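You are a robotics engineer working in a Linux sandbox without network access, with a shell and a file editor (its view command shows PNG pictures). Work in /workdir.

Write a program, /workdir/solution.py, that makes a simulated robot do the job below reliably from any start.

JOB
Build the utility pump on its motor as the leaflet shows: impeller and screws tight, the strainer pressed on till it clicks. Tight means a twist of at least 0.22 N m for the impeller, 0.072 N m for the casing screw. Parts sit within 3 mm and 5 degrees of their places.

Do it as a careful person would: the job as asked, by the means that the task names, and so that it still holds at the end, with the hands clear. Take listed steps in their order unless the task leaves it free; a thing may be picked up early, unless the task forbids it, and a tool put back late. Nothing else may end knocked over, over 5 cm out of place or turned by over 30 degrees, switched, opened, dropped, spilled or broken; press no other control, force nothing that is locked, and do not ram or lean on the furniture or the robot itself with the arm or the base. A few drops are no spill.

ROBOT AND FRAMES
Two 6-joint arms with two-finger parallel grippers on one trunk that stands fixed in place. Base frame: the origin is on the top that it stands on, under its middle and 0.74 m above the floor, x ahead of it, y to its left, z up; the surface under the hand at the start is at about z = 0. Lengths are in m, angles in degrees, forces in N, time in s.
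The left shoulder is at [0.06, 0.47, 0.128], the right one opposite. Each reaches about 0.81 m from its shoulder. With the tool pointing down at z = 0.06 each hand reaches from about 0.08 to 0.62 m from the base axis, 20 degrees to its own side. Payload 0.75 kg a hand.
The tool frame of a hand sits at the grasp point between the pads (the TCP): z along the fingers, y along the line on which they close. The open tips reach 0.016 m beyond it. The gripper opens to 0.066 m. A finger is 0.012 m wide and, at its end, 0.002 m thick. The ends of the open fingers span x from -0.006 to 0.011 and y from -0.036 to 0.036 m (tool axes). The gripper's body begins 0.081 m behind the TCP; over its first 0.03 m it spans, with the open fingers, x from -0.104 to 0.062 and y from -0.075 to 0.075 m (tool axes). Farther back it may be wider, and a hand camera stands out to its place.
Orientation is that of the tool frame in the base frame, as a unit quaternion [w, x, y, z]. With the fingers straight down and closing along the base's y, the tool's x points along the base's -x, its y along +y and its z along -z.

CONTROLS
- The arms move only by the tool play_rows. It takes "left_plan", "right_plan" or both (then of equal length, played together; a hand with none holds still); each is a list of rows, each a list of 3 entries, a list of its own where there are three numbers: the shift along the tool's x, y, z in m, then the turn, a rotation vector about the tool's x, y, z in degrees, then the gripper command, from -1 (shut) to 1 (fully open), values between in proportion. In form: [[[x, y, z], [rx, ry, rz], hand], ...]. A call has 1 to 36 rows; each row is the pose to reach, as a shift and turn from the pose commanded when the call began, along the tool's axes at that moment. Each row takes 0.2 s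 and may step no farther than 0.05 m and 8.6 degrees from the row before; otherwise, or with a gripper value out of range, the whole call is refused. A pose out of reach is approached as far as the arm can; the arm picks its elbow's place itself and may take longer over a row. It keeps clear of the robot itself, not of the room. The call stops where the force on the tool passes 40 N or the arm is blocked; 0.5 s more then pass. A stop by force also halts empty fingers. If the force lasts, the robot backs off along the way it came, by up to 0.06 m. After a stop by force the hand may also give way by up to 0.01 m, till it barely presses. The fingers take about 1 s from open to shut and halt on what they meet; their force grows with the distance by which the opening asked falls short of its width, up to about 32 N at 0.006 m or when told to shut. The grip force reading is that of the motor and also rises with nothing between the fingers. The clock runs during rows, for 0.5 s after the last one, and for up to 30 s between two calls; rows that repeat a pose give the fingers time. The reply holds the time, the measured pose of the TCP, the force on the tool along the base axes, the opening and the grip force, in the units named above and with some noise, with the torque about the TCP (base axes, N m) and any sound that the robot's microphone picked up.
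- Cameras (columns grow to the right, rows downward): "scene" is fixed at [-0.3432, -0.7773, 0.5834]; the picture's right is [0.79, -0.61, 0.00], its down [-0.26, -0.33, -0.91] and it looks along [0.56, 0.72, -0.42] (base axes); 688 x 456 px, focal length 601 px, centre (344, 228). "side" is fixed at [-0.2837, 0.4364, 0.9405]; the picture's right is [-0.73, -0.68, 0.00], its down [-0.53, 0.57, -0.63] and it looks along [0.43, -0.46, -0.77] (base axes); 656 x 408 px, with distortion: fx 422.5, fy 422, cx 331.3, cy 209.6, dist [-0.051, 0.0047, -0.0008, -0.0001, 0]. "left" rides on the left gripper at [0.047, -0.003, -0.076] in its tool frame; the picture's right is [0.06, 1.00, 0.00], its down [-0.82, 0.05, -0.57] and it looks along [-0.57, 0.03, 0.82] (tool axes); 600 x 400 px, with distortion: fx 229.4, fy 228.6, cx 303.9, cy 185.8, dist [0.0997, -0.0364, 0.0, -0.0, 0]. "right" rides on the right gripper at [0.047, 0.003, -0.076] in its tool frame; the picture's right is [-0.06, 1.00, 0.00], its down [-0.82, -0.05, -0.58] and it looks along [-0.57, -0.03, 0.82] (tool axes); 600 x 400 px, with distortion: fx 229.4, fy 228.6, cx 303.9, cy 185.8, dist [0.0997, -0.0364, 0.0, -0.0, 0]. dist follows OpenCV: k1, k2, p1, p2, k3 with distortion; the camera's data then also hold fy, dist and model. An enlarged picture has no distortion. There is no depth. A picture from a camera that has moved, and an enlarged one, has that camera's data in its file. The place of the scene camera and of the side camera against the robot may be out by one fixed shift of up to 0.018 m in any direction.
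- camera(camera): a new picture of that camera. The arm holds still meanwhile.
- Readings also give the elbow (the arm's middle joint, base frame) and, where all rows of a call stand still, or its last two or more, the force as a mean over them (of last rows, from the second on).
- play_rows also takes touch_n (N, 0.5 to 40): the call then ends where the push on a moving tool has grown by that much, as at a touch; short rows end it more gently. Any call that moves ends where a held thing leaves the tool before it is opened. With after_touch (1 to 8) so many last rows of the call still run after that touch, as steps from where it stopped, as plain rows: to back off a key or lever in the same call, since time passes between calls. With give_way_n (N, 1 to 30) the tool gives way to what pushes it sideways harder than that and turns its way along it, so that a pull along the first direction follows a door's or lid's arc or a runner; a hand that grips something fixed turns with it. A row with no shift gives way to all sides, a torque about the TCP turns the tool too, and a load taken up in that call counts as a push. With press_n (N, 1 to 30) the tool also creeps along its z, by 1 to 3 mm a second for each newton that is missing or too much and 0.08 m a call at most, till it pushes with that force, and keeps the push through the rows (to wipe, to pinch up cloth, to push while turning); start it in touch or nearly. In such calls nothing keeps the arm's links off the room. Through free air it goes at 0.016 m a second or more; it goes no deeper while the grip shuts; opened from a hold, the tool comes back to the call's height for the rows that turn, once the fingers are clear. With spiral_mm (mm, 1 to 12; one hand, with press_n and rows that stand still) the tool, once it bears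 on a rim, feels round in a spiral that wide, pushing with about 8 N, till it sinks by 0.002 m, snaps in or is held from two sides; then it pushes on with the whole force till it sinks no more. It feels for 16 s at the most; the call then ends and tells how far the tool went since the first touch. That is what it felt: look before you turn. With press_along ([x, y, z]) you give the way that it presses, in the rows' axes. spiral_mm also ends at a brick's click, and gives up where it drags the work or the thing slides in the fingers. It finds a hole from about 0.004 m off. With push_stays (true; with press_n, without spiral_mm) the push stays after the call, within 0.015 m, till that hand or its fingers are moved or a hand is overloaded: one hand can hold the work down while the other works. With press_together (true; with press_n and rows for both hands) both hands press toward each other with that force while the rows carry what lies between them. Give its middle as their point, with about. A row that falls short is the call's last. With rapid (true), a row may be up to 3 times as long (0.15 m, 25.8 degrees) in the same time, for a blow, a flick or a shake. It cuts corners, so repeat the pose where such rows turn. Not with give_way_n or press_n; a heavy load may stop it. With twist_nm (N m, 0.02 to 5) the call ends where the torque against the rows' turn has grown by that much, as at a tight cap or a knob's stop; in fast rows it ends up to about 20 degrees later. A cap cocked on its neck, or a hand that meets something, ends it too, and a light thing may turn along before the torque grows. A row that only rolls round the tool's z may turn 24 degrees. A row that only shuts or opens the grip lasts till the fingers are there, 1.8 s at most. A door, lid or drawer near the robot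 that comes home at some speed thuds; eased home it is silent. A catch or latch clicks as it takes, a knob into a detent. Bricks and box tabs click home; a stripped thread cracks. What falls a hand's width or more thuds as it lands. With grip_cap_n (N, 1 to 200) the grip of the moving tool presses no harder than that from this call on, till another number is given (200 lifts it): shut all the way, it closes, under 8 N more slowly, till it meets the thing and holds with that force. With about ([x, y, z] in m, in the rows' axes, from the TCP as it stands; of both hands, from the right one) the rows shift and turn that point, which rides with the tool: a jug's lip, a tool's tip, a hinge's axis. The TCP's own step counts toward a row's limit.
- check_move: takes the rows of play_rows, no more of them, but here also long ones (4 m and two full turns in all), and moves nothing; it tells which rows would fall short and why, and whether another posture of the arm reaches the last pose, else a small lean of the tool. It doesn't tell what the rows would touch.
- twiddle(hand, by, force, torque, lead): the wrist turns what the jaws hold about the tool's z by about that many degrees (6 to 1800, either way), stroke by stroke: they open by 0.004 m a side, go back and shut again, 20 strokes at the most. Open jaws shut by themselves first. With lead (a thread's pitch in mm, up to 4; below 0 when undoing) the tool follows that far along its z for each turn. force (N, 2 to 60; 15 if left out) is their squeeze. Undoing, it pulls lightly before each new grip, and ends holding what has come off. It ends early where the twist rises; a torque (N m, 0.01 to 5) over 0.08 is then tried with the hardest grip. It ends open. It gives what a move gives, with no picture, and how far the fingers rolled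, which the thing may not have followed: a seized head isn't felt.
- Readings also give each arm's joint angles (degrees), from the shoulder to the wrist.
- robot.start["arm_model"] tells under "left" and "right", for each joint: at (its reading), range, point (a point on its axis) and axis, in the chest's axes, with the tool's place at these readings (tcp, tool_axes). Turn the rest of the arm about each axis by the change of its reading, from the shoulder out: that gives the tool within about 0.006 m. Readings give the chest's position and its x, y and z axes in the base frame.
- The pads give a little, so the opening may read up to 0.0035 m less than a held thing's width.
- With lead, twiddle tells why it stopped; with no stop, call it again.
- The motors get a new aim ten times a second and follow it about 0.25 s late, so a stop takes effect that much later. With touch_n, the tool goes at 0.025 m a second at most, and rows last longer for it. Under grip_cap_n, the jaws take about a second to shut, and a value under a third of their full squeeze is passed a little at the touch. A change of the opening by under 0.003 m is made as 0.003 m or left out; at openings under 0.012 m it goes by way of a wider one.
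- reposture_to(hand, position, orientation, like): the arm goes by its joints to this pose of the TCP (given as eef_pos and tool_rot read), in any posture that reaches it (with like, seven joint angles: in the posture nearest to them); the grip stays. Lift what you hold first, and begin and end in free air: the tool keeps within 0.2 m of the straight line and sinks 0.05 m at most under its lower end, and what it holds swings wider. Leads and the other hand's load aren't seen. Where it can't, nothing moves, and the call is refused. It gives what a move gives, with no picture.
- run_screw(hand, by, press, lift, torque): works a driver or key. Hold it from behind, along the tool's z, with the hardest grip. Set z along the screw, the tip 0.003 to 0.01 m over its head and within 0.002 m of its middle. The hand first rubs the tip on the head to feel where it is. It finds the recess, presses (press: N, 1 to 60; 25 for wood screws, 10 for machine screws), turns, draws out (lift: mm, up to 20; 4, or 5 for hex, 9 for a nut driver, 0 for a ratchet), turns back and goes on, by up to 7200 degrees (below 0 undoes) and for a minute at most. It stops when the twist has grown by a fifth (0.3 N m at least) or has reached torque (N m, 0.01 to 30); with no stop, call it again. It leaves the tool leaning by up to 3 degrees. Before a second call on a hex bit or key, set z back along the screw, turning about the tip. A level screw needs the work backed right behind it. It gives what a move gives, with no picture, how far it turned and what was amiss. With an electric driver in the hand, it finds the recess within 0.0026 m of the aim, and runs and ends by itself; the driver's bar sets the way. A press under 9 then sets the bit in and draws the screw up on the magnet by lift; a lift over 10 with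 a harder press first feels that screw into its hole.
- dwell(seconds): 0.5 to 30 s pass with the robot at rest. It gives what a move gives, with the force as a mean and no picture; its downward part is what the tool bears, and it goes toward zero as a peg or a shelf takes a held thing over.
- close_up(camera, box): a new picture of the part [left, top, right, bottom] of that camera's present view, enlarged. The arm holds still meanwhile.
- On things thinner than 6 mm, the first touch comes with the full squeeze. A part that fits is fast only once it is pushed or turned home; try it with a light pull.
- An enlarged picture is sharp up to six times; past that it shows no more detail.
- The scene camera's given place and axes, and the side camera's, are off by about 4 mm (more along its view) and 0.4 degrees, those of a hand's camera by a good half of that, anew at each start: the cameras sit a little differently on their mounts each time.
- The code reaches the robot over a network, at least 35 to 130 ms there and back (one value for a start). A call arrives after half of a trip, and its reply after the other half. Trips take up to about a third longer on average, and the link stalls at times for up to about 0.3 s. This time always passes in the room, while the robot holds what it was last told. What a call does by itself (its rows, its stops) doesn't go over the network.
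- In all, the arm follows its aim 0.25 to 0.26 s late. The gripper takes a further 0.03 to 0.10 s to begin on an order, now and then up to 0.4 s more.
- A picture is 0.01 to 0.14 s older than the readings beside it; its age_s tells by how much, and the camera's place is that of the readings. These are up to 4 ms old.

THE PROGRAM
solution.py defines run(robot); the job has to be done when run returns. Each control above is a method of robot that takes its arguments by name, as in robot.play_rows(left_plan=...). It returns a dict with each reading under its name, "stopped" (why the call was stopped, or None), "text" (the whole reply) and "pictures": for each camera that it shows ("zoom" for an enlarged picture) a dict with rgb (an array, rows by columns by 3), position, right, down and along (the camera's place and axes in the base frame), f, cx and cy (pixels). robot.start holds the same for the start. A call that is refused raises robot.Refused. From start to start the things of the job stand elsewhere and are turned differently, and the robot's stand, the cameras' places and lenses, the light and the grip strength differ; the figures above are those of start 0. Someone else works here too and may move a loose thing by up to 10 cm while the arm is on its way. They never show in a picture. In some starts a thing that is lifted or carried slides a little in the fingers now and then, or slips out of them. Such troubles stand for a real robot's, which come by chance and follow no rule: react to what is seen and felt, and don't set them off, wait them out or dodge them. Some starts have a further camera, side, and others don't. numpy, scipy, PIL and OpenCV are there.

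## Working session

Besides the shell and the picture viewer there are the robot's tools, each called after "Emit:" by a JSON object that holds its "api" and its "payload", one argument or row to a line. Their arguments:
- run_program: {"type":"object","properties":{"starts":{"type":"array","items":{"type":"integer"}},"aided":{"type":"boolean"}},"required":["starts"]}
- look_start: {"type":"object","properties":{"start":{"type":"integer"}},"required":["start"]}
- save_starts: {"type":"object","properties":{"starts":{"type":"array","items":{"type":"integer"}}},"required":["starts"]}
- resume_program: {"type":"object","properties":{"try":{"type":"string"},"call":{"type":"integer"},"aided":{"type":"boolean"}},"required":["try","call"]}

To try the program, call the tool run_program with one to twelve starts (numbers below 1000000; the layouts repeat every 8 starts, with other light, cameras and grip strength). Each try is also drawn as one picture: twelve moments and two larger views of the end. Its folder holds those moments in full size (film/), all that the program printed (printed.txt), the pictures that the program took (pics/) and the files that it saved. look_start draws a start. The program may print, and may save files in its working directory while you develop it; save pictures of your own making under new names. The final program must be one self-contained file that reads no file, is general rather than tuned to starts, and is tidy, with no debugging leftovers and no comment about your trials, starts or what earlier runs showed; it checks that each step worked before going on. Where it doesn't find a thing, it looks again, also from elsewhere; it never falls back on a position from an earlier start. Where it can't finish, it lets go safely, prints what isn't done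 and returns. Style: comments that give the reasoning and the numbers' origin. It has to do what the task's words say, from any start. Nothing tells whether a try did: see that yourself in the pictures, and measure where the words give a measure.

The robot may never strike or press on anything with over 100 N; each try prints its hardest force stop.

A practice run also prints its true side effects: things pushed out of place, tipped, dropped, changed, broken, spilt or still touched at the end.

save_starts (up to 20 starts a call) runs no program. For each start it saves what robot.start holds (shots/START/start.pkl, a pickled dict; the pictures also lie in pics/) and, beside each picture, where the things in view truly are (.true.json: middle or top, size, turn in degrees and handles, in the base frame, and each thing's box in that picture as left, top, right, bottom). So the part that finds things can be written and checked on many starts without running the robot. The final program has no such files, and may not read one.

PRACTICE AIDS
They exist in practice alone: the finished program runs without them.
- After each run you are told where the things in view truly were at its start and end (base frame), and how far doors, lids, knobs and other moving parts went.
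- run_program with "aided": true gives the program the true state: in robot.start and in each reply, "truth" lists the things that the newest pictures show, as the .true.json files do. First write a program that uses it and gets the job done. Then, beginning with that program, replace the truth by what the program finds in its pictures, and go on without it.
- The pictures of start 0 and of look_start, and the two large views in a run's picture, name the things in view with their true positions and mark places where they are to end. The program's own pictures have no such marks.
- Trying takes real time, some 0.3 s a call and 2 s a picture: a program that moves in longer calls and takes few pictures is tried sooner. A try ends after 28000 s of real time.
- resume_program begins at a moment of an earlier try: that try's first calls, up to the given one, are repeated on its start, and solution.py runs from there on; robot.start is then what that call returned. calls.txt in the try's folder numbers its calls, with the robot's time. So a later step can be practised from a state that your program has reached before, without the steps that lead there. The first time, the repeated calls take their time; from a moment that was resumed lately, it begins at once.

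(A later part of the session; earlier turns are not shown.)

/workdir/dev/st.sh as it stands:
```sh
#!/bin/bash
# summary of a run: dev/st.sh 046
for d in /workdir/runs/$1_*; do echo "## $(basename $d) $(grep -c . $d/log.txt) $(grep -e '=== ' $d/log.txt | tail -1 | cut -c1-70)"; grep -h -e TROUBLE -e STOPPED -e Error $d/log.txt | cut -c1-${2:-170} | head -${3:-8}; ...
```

Emit:
{"api": "run_program", "payload": {
  "starts": [40,41,42,43,44,45,46,47],
  "aided": true
}}

```text
start 40: the program ran to its end; ended at 607 s after 500 calls; force stops 0; side effects: none; picture: runs/054_start40/film.png
truly, at the start (base frame, m): seal seat middle [0.115, 0.262, 0.005], turned -110.0 degrees; shaft seal middle [0.004, 0.246, 0.006], turned -70.0 degrees; casing gasket middle [0.201, 0.363, 0.016], turned -90.0 degrees; volute casing middle [0.29, -0.226, 0.025], turned -85.0 degrees; impeller middle [0.11, 0.167, 0.006], turned -81.0 degrees; casing screw middle [0.072, -0.126, 0.029], turned -109.0 degrees; casing screw middle [0.059, -0.163, 0.029], turned -109.0 degrees; casing screw middle [0.046, -0.201, 0.029], turned -109.0 degrees; inlet strainer middle [0.256, -0.388, 0.012], turned -78.0 degrees; leaflet middle [0.408, 0.125, 0.133], turned -85.0 degrees; gasket rest middle [0.201, 0.363, 0.007], turned -90.0 degrees; stubby screwdriver middle [0.038, -0.299, 0.054], turned 97.0 degrees; driver holder middle [0.04, -0.302, 0.018], turned -73.0 degrees
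truly, at the end (base frame, m): seal seat middle [0.176, 0.03, 0.105], turned -108.0 degrees; casing gasket middle [0.176, 0.03, 0.102], turned -161.0 degrees; volute casing middle [0.187, 0.019, 0.129], turned -82.0 degrees; impeller middle [0.176, 0.03, 0.127], turned 146.0 degrees; casing screw middle [0.296, -0.199, 0.025], turned -148.0 degrees; casing screw middle [0.059, -0.163, 0.029], turned -109.0 degrees; casing screw middle [0.046, -0.201, 0.029], turned -109.0 degrees; inlet strainer middle [0.256, -0.388, 0.012], turned -78.0 degrees; gasket rest middle [0.201, 0.363, 0.007], turned -90.0 degrees; stubby screwdriver middle [0.038, -0.299, 0.054], turned 97.0 degrees; driver holder middle [0.04, -0.302, 0.018], turned -73.0 degrees; leaflet middle [0.408, 0.125, 0.133], turned -85.0 degrees; screw holder middle [0.059, -0.163, 0.012], turned -109.0 degrees
Trying to put the first screw in: the hole for the screw doesn't show.
Trying to put the first screw in: the hole for the screw doesn't show.
Trying to put the first screw in: the right arm finds no clear way.
Trying to put the first screw in: the right arm finds no clear way.
Trying to put the first screw in: the right arm finds no clear way.
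FAILED step 6
Trying to put down what is held: the right arm finds no clear way.
Trying to put down what is held: the right arm finds no clear way.
Trying to put down what is held: the right arm finds no clear way.
Trying to put down what is held: the right arm finds no clear way.
Trying to put down what is held: the right arm finds no clear way.

start 41: the program ran to its end; ended at 1421 s after 1008 calls; force stops 0; side effects: none; picture: runs/054_start41/film.png
truly, at the start (base frame, m): seal seat middle [0.008, 0.202, 0.005], turned -55.0 degrees; shaft seal middle [0.176, 0.189, 0.006], turned -99.0 degrees; casing gasket middle [0.249, 0.423, 0.016], turned -83.0 degrees; volute casing middle [0.189, -0.217, 0.025], turned -84.0 degrees; impeller middle [0.261, 0.263, 0.006], turned -94.0 degrees; casing screw middle [0.055, -0.118, 0.029], turned -82.0 degrees; casing screw middle [0.06, -0.158, 0.029], turned -82.0 degrees; casing screw middle [0.066, -0.198, 0.029], turned -82.0 degrees; inlet strainer middle [0.196, -0.399, 0.012], turned -112.0 degrees; gasket rest middle [0.249, 0.423, 0.007], turned -83.0 degrees; stubby screwdriver middle [0.02, -0.31, 0.054], turned 61.0 degrees; driver holder middle [0.02, -0.313, 0.018], turned -109.0 degrees
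truly, at the end (base frame, m): seal seat middle [0.176, 0.03, 0.105], turned -30.0 degrees; casing gasket middle [0.176, 0.03, 0.102], turned -157.0 degrees; volute casing middle [0.185, 0.019, 0.129], turned -90.0 degrees; impeller middle [0.176, 0.03, 0.127], turned 20.0 degrees; casing screw middle [0.142, -0.019, 0.119], turned 34.0 degrees; casing screw middle [0.142, 0.079, 0.119], turned 79.0 degrees; casing screw middle [0.236, 0.03, 0.119], turned 45.0 degrees; inlet strainer middle [0.176, 0.031, 0.152], turned -67.0 degrees; gasket rest middle [0.249, 0.423, 0.007], turned -83.0 degrees; stubby screwdriver middle [0.022, -0.308, 0.054], turned 73.0 degrees; driver holder middle [0.02, -0.313, 0.018], turned -109.0 degrees; screw holder middle [0.06, -0.158, 0.012], turned -82.0 degrees

start 42: the program ran to its end; ended at 2379 s after 1653 calls; force stops 3, the hardest at 48 N; side effects: none; picture: runs/054_start42/film.png
truly, at the start (base frame, m): seal seat middle [0.016, 0.224, 0.005], turned -117.0 degrees; shaft seal middle [-0.083, 0.243, 0.006], turned -115.0 degrees; casing gasket middle [0.202, 0.328, 0.016], turned -91.0 degrees; volute casing middle [0.175, -0.173, 0.025], turned -73.0 degrees; impeller middle [0.098, 0.315, 0.006], turned -79.0 degrees; casing screw middle [-0.007, -0.103, 0.029], turned -58.0 degrees; casing screw middle [0.015, -0.137, 0.029], turned -58.0 degrees; casing screw middle [0.036, -0.171, 0.029], turned -58.0 degrees; inlet strainer middle [0.139, -0.339, 0.012], turned -66.0 degrees; gasket rest middle [0.202, 0.328, 0.007], turned -91.0 degrees; leaflet middle [0.393, 0.154, 0.133], turned -90.0 degrees; stubby screwdriver middle [0.026, -0.298, 0.054], turned 78.0 degrees; bearing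 box middle [0.611, -0.42, 0.04], turned -96.0 degrees; driver holder middle [0.027, -0.302, 0.018], turned -93.0 degrees
truly, at the end (base frame, m): seal seat middle [0.126, 0.08, 0.105], turned -98.0 degrees; shaft seal middle [0.126, 0.08, 0.116], turned -76.0 degrees; casing gasket middle [0.126, 0.08, 0.102], turned -164.0 degrees; volute casing middle [0.135, 0.069, 0.129], turned -90.0 degrees; impeller middle [0.126, 0.08, 0.127], turned 59.0 degrees; casing screw middle [0.186, 0.08, 0.119], turned 31.0 degrees; casing screw middle [0.092, 0.129, 0.12], turned 142.0 degrees; casing screw middle [0.092, 0.031, 0.12], turned 142.0 degrees; inlet strainer middle [0.139, -0.339, 0.012], turned -66.0 degrees; gasket rest middle [0.202, 0.328, 0.007], turned -91.0 degrees; stubby screwdriver middle [0.266, -0.213, 0.017], turned 57.0 degrees; leaflet middle [0.393, 0.154, 0.133], turned -90.0 degrees; driver holder middle [0.026, -0.3, 0.018], turned -94.0 degrees; bearing box middle [0.611, -0.42, 0.04], turned -96.0 degrees
Trying to put the second screw in: the fingers came down on the screw.
Trying to tighten the second screw: the screwdriver has shifted in the fingers.
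Trying to tighten the second screw: a screw doesn't get tight.
Trying to tighten the second screw: the screwdriver has shifted in the fingers.
Trying to tighten the second screw: a screw doesn't get tight.
Trying to tighten the second screw: the screwdriver doesn't go into its hole.
FAILED step 13
Trying to put down what is held: the screwdriver doesn't go into its hole.
Trying to put down what is held: something holds the right hand back.
Trying to put down what is held: the right arm was stopped on its way.
Trying to put down what is held: the right arm finds no clear way.
Trying to put down what is held: the right arm finds no clear way.

start 43: the program ran to its end; ended at 1414 s after 1008 calls; force stops 0; side effects: none; picture: runs/054_start43/film.png
truly, at the start (base frame, m): seal seat middle [0.017, 0.243, 0.005], turned -60.0 degrees; shaft seal middle [0.064, 0.308, 0.006], turned -68.0 degrees; casing gasket middle [0.202, 0.353, 0.016], turned -91.0 degrees; volute casing middle [0.23, -0.197, 0.025], turned -76.0 degrees; impeller middle [0.028, 0.124, 0.006], turned -103.0 degrees; casing screw middle [0.041, -0.136, 0.029], turned -55.0 degrees; casing screw middle [0.064, -0.169, 0.029], turned -55.0 degrees; casing screw middle [0.087, -0.201, 0.029], turned -55.0 degrees; inlet strainer middle [0.194, -0.35, 0.012], turned -104.0 degrees; gasket rest middle [0.202, 0.353, 0.007], turned -91.0 degrees; stubby screwdriver middle [0.064, -0.308, 0.054], turned 52.0 degrees; leaflet middle [0.449, -0.073, 0.133], turned -93.0 degrees; driver holder middle [0.064, -0.312, 0.018], turned -118.0 degrees
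truly, at the end (base frame, m): seal seat middle [0.176, 0.03, 0.105], turned -35.0 degrees; shaft seal middle [0.176, 0.03, 0.116], turned -46.0 degrees; casing gasket middle [0.175, 0.029, 0.102], turned -158.0 degrees; volute casing middle [0.185, 0.019, 0.129], turned -90.0 degrees; impeller middle [0.176, 0.03, 0.127], turned 120.0 degrees; casing screw middle [0.236, 0.03, 0.119], turned 36.0 degrees; inlet strainer middle [0.176, 0.031, 0.152], turned -68.0 degrees; gasket rest middle [0.202, 0.352, 0.007], turned -91.0 degrees; stubby screwdriver middle [0.065, -0.308, 0.054], turned 64.0 degrees; driver holder middle [0.064, -0.312, 0.018], turned -118.0 degrees; screw holder middle [0.064, -0.169, 0.012], turned -55.0 degrees; leaflet middle [0.449, -0.073, 0.133], turned -93.0 degrees

start 44: the program ran to its end; ended at 736 s after 584 calls; force stops 0; side effects: none; picture: runs/054_start44/film.png
truly, at the start (base frame, m): seal seat middle [0.024, 0.257, 0.005], turned -53.0 degrees; shaft seal middle [0.137, 0.185, 0.006], turned -53.0 degrees; casing gasket middle [0.268, 0.395, 0.016], turned -85.0 degrees; volute casing middle [0.294, -0.206, 0.025], turned -81.0 degrees; impeller middle [0.149, 0.254, 0.006], turned -116.0 degrees; casing screw middle [0.038, -0.095, 0.029], turned -108.0 degrees; casing screw middle [0.026, -0.133, 0.029], turned -108.0 degrees; casing screw middle [0.013, -0.171, 0.029], turned -108.0 degrees; inlet strainer middle [0.189, -0.363, 0.012], turned -59.0 degrees; gasket rest middle [0.268, 0.395, 0.007], turned -85.0 degrees; leaflet middle [0.492, 0.158, 0.133], turned -105.0 degrees; stubby screwdriver middle [0.063, -0.309, 0.054], turned 87.0 degrees; driver holder middle [0.065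, -0.312, 0.018], turned -83.0 degrees
truly, at the end (base frame, m): seal seat middle [0.176, 0.03, 0.105], turned -29.0 degrees; shaft seal middle [0.176, 0.03, 0.116], turned -114.0 degrees; casing gasket middle [0.176, 0.03, 0.102], turned -159.0 degrees; volute casing middle [0.185, 0.018, 0.129], turned -90.0 degrees; impeller middle [0.176, 0.03, 0.127], turned 14.0 degrees; casing screw middle [0.038, -0.095, 0.029], turned -108.0 degrees; casing screw middle [0.025, -0.131, 0.029], turned -104.0 degrees; casing screw middle [0.236, 0.03, 0.124], turned -133.0 degrees; inlet strainer middle [0.189, -0.363, 0.012], turned -59.0 degrees; gasket rest middle [0.268, 0.395, 0.007], turned -86.0 degrees; stubby screwdriver middle [0.063, -0.309, 0.054], turned 87.0 degrees; driver holder middle [0.065, -0.312, 0.018], turned -83.0 degrees; leaflet middle [0.492, 0.158, 0.133], turned -105.0 degrees
Trying to fit the casing: the casing didn't come up freely.
Trying to put the second screw in: the screw doesn't go into its hole.
Trying to put the second screw in: the right arm finds no clear way.
Trying to put the second screw in: the right arm finds no clear way.
Trying to put the second screw in: the right arm finds no clear way.
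Trying to put the second screw in: the right arm finds no clear way.
FAILED step 7
Trying to put down what is held: the right arm finds no clear way.

start 45: the program ran to its end; ended at 745 s after 577 calls; force stops 0; side effects: up screw1 is still touched; picture: runs/054_start45/film.png
truly, at the start (base frame, m): seal seat middle [0.197, -0.154, 0.005], turned 93.0 degrees; shaft seal middle [0.112, -0.061, 0.006], turned 96.0 degrees; casing gasket middle [0.137, -0.291, 0.016], turned 116.0 degrees; volute casing middle [0.016, 0.265, 0.025], turned 106.0 degrees; impeller middle [0.032, -0.11, 0.006], turned 116.0 degrees; casing screw middle [0.271, 0.126, 0.029], turned 121.0 degrees; casing screw middle [0.251, 0.161, 0.029], turned 121.0 degrees; casing screw middle [0.23, 0.195, 0.029], turned 121.0 degrees; inlet strainer middle [0.175, 0.374, 0.012], turned 74.0 degrees; screw holder middle [0.251, 0.161, 0.012], turned 121.0 degrees; gasket rest middle [0.137, -0.291, 0.007], turned 116.0 degrees; stubby screwdriver middle [0.245, 0.461, 0.054], turned -95.0 degrees; driver holder middle [0.243, 0.464, 0.018], turned 95.0 degrees
truly, at the end (base frame, m): seal seat middle [0.124, 0.07, 0.105], turned 111.0 degrees; shaft seal middle [0.124, 0.07, 0.116], turned 99.0 degrees; casing gasket middle [0.123, 0.07, 0.102], turned 164.0 degrees; volute casing middle [0.138, 0.067, 0.129], turned -47.0 degrees; impeller middle [0.124, 0.07, 0.127], turned -94.0 degrees; casing screw middle [0.065, 0.084, 0.12], turned 69.0 degrees; casing screw middle [0.24, 0.419, 0.247], turned -136.0 degrees; casing screw middle [0.23, 0.195, 0.029], turned 121.0 degrees; inlet strainer middle [0.175, 0.374, 0.012], turned 74.0 degrees; stubby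 screwdriver middle [0.245, 0.461, 0.054], turned -95.0 degrees; driver holder middle [0.243, 0.464, 0.018], turned 95.0 degrees; gasket rest middle [0.137, -0.291, 0.007], turned 116.0 degrees; screw holder middle [0.251, 0.161, 0.012], turned 121.0 degrees
Trying to put the first screw in: a screw doesn't show in its ear.
Trying to put the first screw in: the hole for the screw doesn't show.
Trying to put the first screw in: the hole for the screw doesn't show.
Trying to put the first screw in: the screw doesn't show in the fingers as it should.
Trying to put the first screw in: the screw doesn't show in the fingers as it should.
FAILED step 6
Trying to put down what is held: the screw doesn't show in the fingers as it should.
Trying to put down what is held: the screw doesn't show in the fingers as it should.
Trying to put down what is held: the screw doesn't show in the fingers as it should.
Trying to put down what is held: the screw doesn't show in the fingers as it should.
Trying to put down what is held: the screw doesn't show in the fingers as it should.
Trying to lay it on the bench: the left arm finds no clear way.
Trying to lay it on the bench: the screw doesn't show in the fingers as it should.
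Trying to lay it on the bench: the screw doesn't show in the fingers as it should.
Trying to lay it on the bench: the screw doesn't show in the fingers as it should.
Trying to lay it on the bench: the screw doesn't show in the fingers as it should.

start 46: the program ran to its end; ended at 518 s after 426 calls; force stops 0; side effects: none; picture: runs/054_start46/film.png
truly, at the start (base frame, m): seal seat middle [0.107, 0.207, 0.005], turned -118.0 degrees; shaft seal middle [0.058, 0.297, 0.006], turned -61.0 degrees; casing gasket middle [0.265, 0.391, 0.016], turned -97.0 degrees; volute casing middle [0.233, -0.204, 0.025], turned -71.0 degrees; impeller middle [0.03, 0.162, 0.006], turned -52.0 degrees; casing screw middle [0.093, -0.132, 0.029], turned -113.0 degrees; casing screw middle [0.077, -0.168, 0.029], turned -113.0 degrees; casing screw middle [0.062, -0.205, 0.029], turned -113.0 degrees; inlet strainer middle [0.204, -0.348, 0.012], turned -83.0 degrees; gasket rest middle [0.265, 0.391, 0.007], turned -97.0 degrees; stubby screwdriver middle [0.037, -0.312, 0.054], turned 81.0 degrees; driver holder middle [0.039, -0.315, 0.018], turned -89.0 degrees
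truly, at the end (base frame, m): seal seat middle [0.176, 0.03, 0.105], turned -112.0 degrees; shaft seal middle [0.176, 0.03, 0.116], turned -46.0 degrees; casing gasket middle [0.175, 0.029, 0.102], turned -159.0 degrees; volute casing middle [0.185, 0.018, 0.129], turned -90.0 degrees; impeller middle [0.176, 0.03, 0.127], turned 113.0 degrees; casing screw middle [0.093, -0.132, 0.029], turned -113.0 degrees; casing screw middle [0.077, -0.168, 0.029], turned -113.0 degrees; casing screw middle [0.291, -0.5, 0.025], turned 150.0 degrees; inlet strainer middle [0.204, -0.348, 0.012], turned -83.0 degrees; gasket rest middle [0.264, 0.391, 0.007], turned -97.0 degrees; stubby screwdriver middle [0.037, -0.312, 0.054], turned 81.0 degrees; driver holder middle [0.039, -0.315, 0.018], turned -89.0 degrees; screw holder middle [0.077, -0.168, 0.012], turned -113.0 degrees
Trying to put the first screw in: the screw doesn't show in the fingers as it should.
Trying to put the first screw in: the right arm finds no clear way.
Trying to put the first screw in: the right arm finds no clear way.
Trying to put the first screw in: the right arm finds no clear way.
Trying to put the first screw in: the right arm finds no clear way.
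FAILED step 6
Trying to put down what is held: the right arm finds no clear way.
Trying to put down what is held: the right arm finds no clear way.
Trying to put down what is held: the right arm finds no clear way.
Trying to put down what is held: the right arm finds no clear way.
Trying to put down what is held: the right arm finds no clear way.

start 47: the program ran to its end; ended at 1664 s after 1167 calls; force stops 1, the hardest at 44 N; side effects: none; picture: runs/054_start47/film.png
truly, at the start (base frame, m): seal seat middle [0.036, 0.229, 0.005], turned -107.0 degrees; shaft seal middle [-0.038, 0.166, 0.006], turned -94.0 degrees; casing gasket middle [0.231, 0.377, 0.016], turned -128.0 degrees; volute casing middle [0.281, -0.207, 0.025], turned -89.0 degrees; impeller middle [0.257, 0.225, 0.006], turned -76.0 degrees; casing screw middle [0.017, -0.115, 0.029], turned -76.0 degrees; casing screw middle [0.027, -0.154, 0.029], turned -76.0 degrees; casing screw middle [0.037, -0.193, 0.029], turned -76.0 degrees; inlet strainer middle [0.228, -0.396, 0.012], turned -61.0 degrees; gasket rest middle [0.231, 0.377, 0.007], turned -128.0 degrees; leaflet middle [0.476, 0.14, 0.133], turned -79.0 degrees; stubby screwdriver middle [0.05, -0.284, 0.054], turned 83.0 degrees; driver holder middle [0.052, -0.287, 0.018], turned -87.0 degrees
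truly, at the end (base frame, m): shaft seal middle [0.176, 0.03, 0.116], turned -61.0 degrees; casing gasket middle [0.176, 0.03, 0.102], turned -174.0 degrees; volute casing middle [0.185, 0.019, 0.129], turned -90.0 degrees; impeller middle [0.176, 0.03, 0.127], turned 42.0 degrees; casing screw middle [0.236, 0.03, 0.119], turned 19.0 degrees; inlet strainer middle [0.176, 0.031, 0.152], turned -13.0 degrees; gasket rest middle [0.231, 0.377, 0.007], turned -128.0 degrees; stubby screwdriver middle [0.051, -0.282, 0.054], turned 98.0 degrees; driver holder middle [0.052, -0.287, 0.018], turned -87.0 degrees; leaflet middle [0.476, 0.14, 0.133], turned -79.0 degrees; screw holder middle [0.027, -0.154, 0.012], turned -76.0 degrees
Trying to tighten the third screw: the screwdriver has shifted in the fingers.
```

```bash
cd /workdir; dev/st.sh 054 130 6 | grep -v STOPPED
```

```text
## 054_start40 433 [500 606s] === END False cpu 58
[417 520s] TROUBLE put the first screw in the hole for the screw doesn't show
[451 556s] TROUBLE put the first screw in the hole for the screw doesn't show
[456 563s] TROUBLE put the first screw in the right arm finds no clear way
[461 567s] TROUBLE put the first screw in the right arm finds no clear way
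[466 572s] TROUBLE put the first screw in the right arm finds no clear way
## 054_start41 862 [1008 1421s] === END True cpu 78
## 054_start42 1426 [1653 2379s] === END False cpu 143
[481 600s] TROUBLE put the second screw in the fingers came down on the screw
[890 1246s] TROUBLE tighten the second screw the screwdriver has shifted in the fingers
[1016 1532s] TROUBLE tighten the second screw a screw doesn't get tight
## 054_start43 842 [1008 1414s] === END True cpu 79
## 054_start44 567 [584 736s] === END False cpu 71
[380 493s] TROUBLE fit the casing the casing didn't come up freely
[527 671s] TROUBLE put the second screw in the screw doesn't go into its hole
[532 678s] TROUBLE put the second screw in the right arm finds no clear way
[537 683s] TROUBLE put the second screw in the right arm finds no clear way
## 054_start45 523 [577 744s] === END False cpu 62
[387 528s] TROUBLE put the first screw in a screw doesn't show in its ear
[411 563s] TROUBLE put the first screw in the hole for the screw doesn't show
[447 610s] TROUBLE put the first screw in the hole for the screw doesn't show
[484 666s] TROUBLE put the first screw in the screw doesn't show in the fingers as it should
[498 679s] TROUBLE put the first screw in the screw doesn't show in the fingers as it should
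## 054_start46 389 [426 518s] === END False cpu 50
[370 458s] TROUBLE put the first screw in the screw doesn't show in the fingers as it should
[375 465s] TROUBLE put the first screw in the right arm finds no clear way
[380 469s] TROUBLE put the first screw in the right arm finds no clear way
[385 474s] TROUBLE put the first screw in the right arm finds no clear way
[390 479s] TROUBLE put the first screw in the right arm finds no clear way
## 054_start47 1015 [1167 1664s] === END True cpu 84
[921 1316s] TROUBLE tighten the third screw the screwdriver has shifted in the fingers
```

```bash
cd /workdir
F='grep -v -e calibration -e "  land" -e identify -e check_move'; for s in 40 45; do echo "# $s"; awk '/STEP 5/,/STEP 6/' runs/054_start$s/log.txt | grep -v -e calibration -e '  land' -e check_move -e push | sed -E 's/ +/ /g' | cut -c1-110; done; grep "identify casing" runs/054_start4[05]/log.txt | cut -c1-110
```

```text
# 40
[354 443s] === STEP 5 fit the casing cpu 43
[358 451s] approach casing right lean 0 turn -4
[359 451s] locate 0.05 591 [22.31 -8.67 -0.34] [ 0.04 -0.29 -1.28]
[363 453s] locate 0.70 755 [ 1.07 0.52 -0.16] [ 0.3 -0.25 5. ]
[363 453s] locate 0.69 266 [-0.01 0.02 0.03] [ 0.01 0.01 -0. ]
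[363 453s] locate 0.52 263 [ 0.03 -0.02 0. ] [-0. 0. 0.05]
[363 453s] locate 0.46 266 [ 0.09 -0.03 -0. ] [ 0.01 -0. -0.06]
[363 453s] locate 0.30 268 [-0.08 -0. 0.01] [ 0. -0.01 -0.03]
[363 453s] locate 0.26 263 [ 0.02 -0.11 0. ] [ 0. -0. -0.2]
[363 453s] locate 0.70 755 [ 0.02 -0.01 -0.03] [ 0.01 -0.03 0.01]
[363 453s] identify casing 0.70 755 [ 222.84 -211.35 -0.16] 5
[365 458s] approach casing right lean 0 turn -4
[366 458s] locate 0.72 441 [-0.5 -0.06 -0.18] [-0.16 0.08 -0.07]
[369 462s] locate 0.68 403 [-0.06 0.07 0.05] [ 0.18 -0.24 0.08]
[372 466s] shut 37.6 [ 0.76 -0.65 1.55] [ 0.51 -2.01 2.98]
[376 470s] locate 0.69 305 [ 0.01 0. -0.35] [ 0.35 -0.27 -0.24]
[376 470s] locate 0.69 305 [ 0.01 0.01 -0.35] [ 0.36 -0.27 -0.24]
[376 470s] held casing 0.69 [ 2.65 -0.01 52.81] [0.54 0.08] open 37.6
[376 470s] line up [ 1.5 0.39 56.32]
[379 474s] locate 0.69 304 [-0. 0.03 -0.04] [ 0.04 -0.04 -0.01]
[379 474s] held casing 0.69 [ 2.63 0.01 52.85] [0.6 0.09] open 37.6
[379 474s] line up [ 0.83 -0.96 31.72]
[386 485s] locate 0.69 304 [ 0.01 -0.01 0.02] [-0.05 -0.03 -0.02]
[386 485s] held casing 0.69 [ 2.63 -0. 52.83] [0.57 0.14] open 37.6
[386 485s] line up [-0.32 -0.01 11.84]
[398 499s] locate 0.13 1023 [-0.59 0.02 -1.29] [-0.04 0.22 -0.42]
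[399 499s] locate 0.51 705 [ 0.49 -0.35 0.65] [0.13 0.18 0.08]
[399 499s] on motor casing 0.51 [ 0.49 -0.35 0.65] [0.13 0.18 0.08] high 0.8
[399 499s] TRUTH volute casing [187. 19. 129.] -82.0 0 [0.104, 0.155]
[399 499s] CHECKPOINT s5 call 399
[399 499s] === STEP 6 put the first screw in cpu 49
# 45
[325 442s] === STEP 5 fit the casing cpu 38
[327 446s] approach casing left lean 0 turn -1
[328 446s] locate 0.61 427 [-0.66 0.1 0.73] [0.27 0.08 0.13]
[330 449s] locate 0.60 418 [ 0.14 -0.27 0. ] [-0.23 0.29 -0.18]
[333 453s] shut 37.4 [1.16 0.18 0.53] [ 1.45 -1.05 3.58]
[337 460s] locate 0.60 359 [-0.08 0.29 -0.09] [-0.24 -0.16 0.03]
[337 460s] locate 0.60 359 [-0.08 0.29 -0.09] [-0.24 -0.16 0.03]
[337 460s] held casing 0.60 [ 2.3 0.08 53.57] [ 0.64 -0.19] open 37.4
[337 460s] line up [-3.31 2.08 50.8 ]
[340 465s] locate 0.63 357 [-0.04 0. 0.04] [-0. 0.03 0.01]
[340 465s] held casing 0.63 [ 2.32 0.05 53.54] [ 0.62 -0.16] open 37.4
[340 465s] line up [ 0.31 0.28 33.29]
[344 470s] locate 0.61 356 [ 0.04 0.01 -0.03] [0.01 0. 0.11]
[344 470s] held casing 0.61 [ 2.31 0.08 53.57] [ 0.61 -0.16] open 37.4
[344 470s] line up [0.31 0.03 9.86]
[355 488s] locate 0.16 1084 [ 0.44 -0.16 -0.96] [-0.64 -0.07 0.33]
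[356 488s] locate 0.53 773 [0.79 0.14 0.03] [ 0.1 -0.44 0.21]
[356 488s] on motor casing 0.53 [0.79 0.14 0.03] [ 0.1 -0.44 0.21] high 0.4
[356 488s] TRUTH volute casing [138. 70. 129.] -35.0 0 [0.104, 0.154]
[356 488s] CHECKPOINT s5 call 356
[356 488s] === STEP 6 put the first screw in cpu 42
runs/054_start40/log.txt:[62 59s] identify casing 0.68 803 [ 271.49 -218.51   -1.49] 5
runs/054_start40/log.txt:[363 453s] identify casing 0.70 755 [ 222.84 -211.35   -0.16] 5
runs/054_start45/log.txt:[62 65s] identify casing 0.27 394 [ 0.16 -2.7  -0.79] 67
runs/054_start45/log.txt:[63 65s] identify casing 0.09 556 [-176.57   39.97    1.52] 85
runs/054_start45/log.txt:[75 74s] identify casing 0.63 564 [ 33.8  256.82  -0.81] -39
```

```bash
cd /workdir; awk -F'[][ ]' '$2>=366 && $2<=376' runs/054_start46/log.txt | sed -E 's/ +/ /g' | cut -c1-230 | head -16
```

```text
[367 454s] locate 0.65 570 [ 0.57 -0.94 0.15] [-0.91 -1. -0. ]
[367 454s] locate 0.65 570 [ 0.57 -0.94 0.15] [-0.91 -1. -0. ]
[367 454s] held screw 0.65 [ 9.88 -1.09 56.63] [-7.7 1.41] open 7.8
[370 458s] locate 0.32 451 [ 0.52 -0.39 -0.5 ] [-0.61 -0.23 0. ]
[370 458s] locate 0.32 451 [ 0.52 -0.39 -0.5 ] [-0.61 -0.23 0. ]
[370 458s] TROUBLE put the first screw in the screw doesn't show in the fingers as it should
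[375 465s] locate 0.70 275 [-0.02 0.54 -1.41] [-0.1 0.22 0.23]
[375 465s] TROUBLE put the first screw in the right arm finds no clear way
```

```bash
cd /workdir; ls; wc -l src/*.py dev/*.py
```

```text
dev
pics
runs
shots
solution.py
src
start0
v
    83 src/a_geom.py
    38 src/a_log.py
   292 src/b_vision.py
   487 src/c_arm.py
   147 src/d_parts.py
   301 src/e_cell.py
   359 src/f_hands.py
   383 src/g_job.py
    22 dev/dbg.py
    23 dev/drive.py
     5 dev/ed.py
   141 dev/exp.py
    81 dev/geo.py
     9 dev/kept.py
    14 dev/kp.py
    12 dev/mv.py
    19 dev/sess.py
    12 dev/sheet.py
     7 dev/ss.py
    11 dev/t1.py
    22 dev/t10.py
    17 dev/t11.py
    14 dev/t12.py
    31 dev/t13.py
     5 dev/t14.py
    23 dev/t15.py
    15 dev/t16.py
     8 dev/t17.py
    19 dev/t18.py
    24 dev/t19.py
    30 dev/t2.py
    18 dev/t20.py
    14 dev/t21.py
     8 dev/t22.py
     9 dev/t23.py
     6 dev/t24.py
    32 dev/t25.py
    19 dev/t26.py
     7 dev/t27.py
    10 dev/t28.py
    21 dev/t29.py
    25 dev/t3.py
     9 dev/t30.py
    19 dev/t31.py
    31 dev/t4.py
    32 dev/t5.py
    31 dev/t6.py
    19 dev/t7.py
    47 dev/t8.py
    28 dev/t9.py
    15 dev/truths.py
    15 dev/tt.py
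    50 dev/x0.py
    60 dev/x1.py
  3179 total
```

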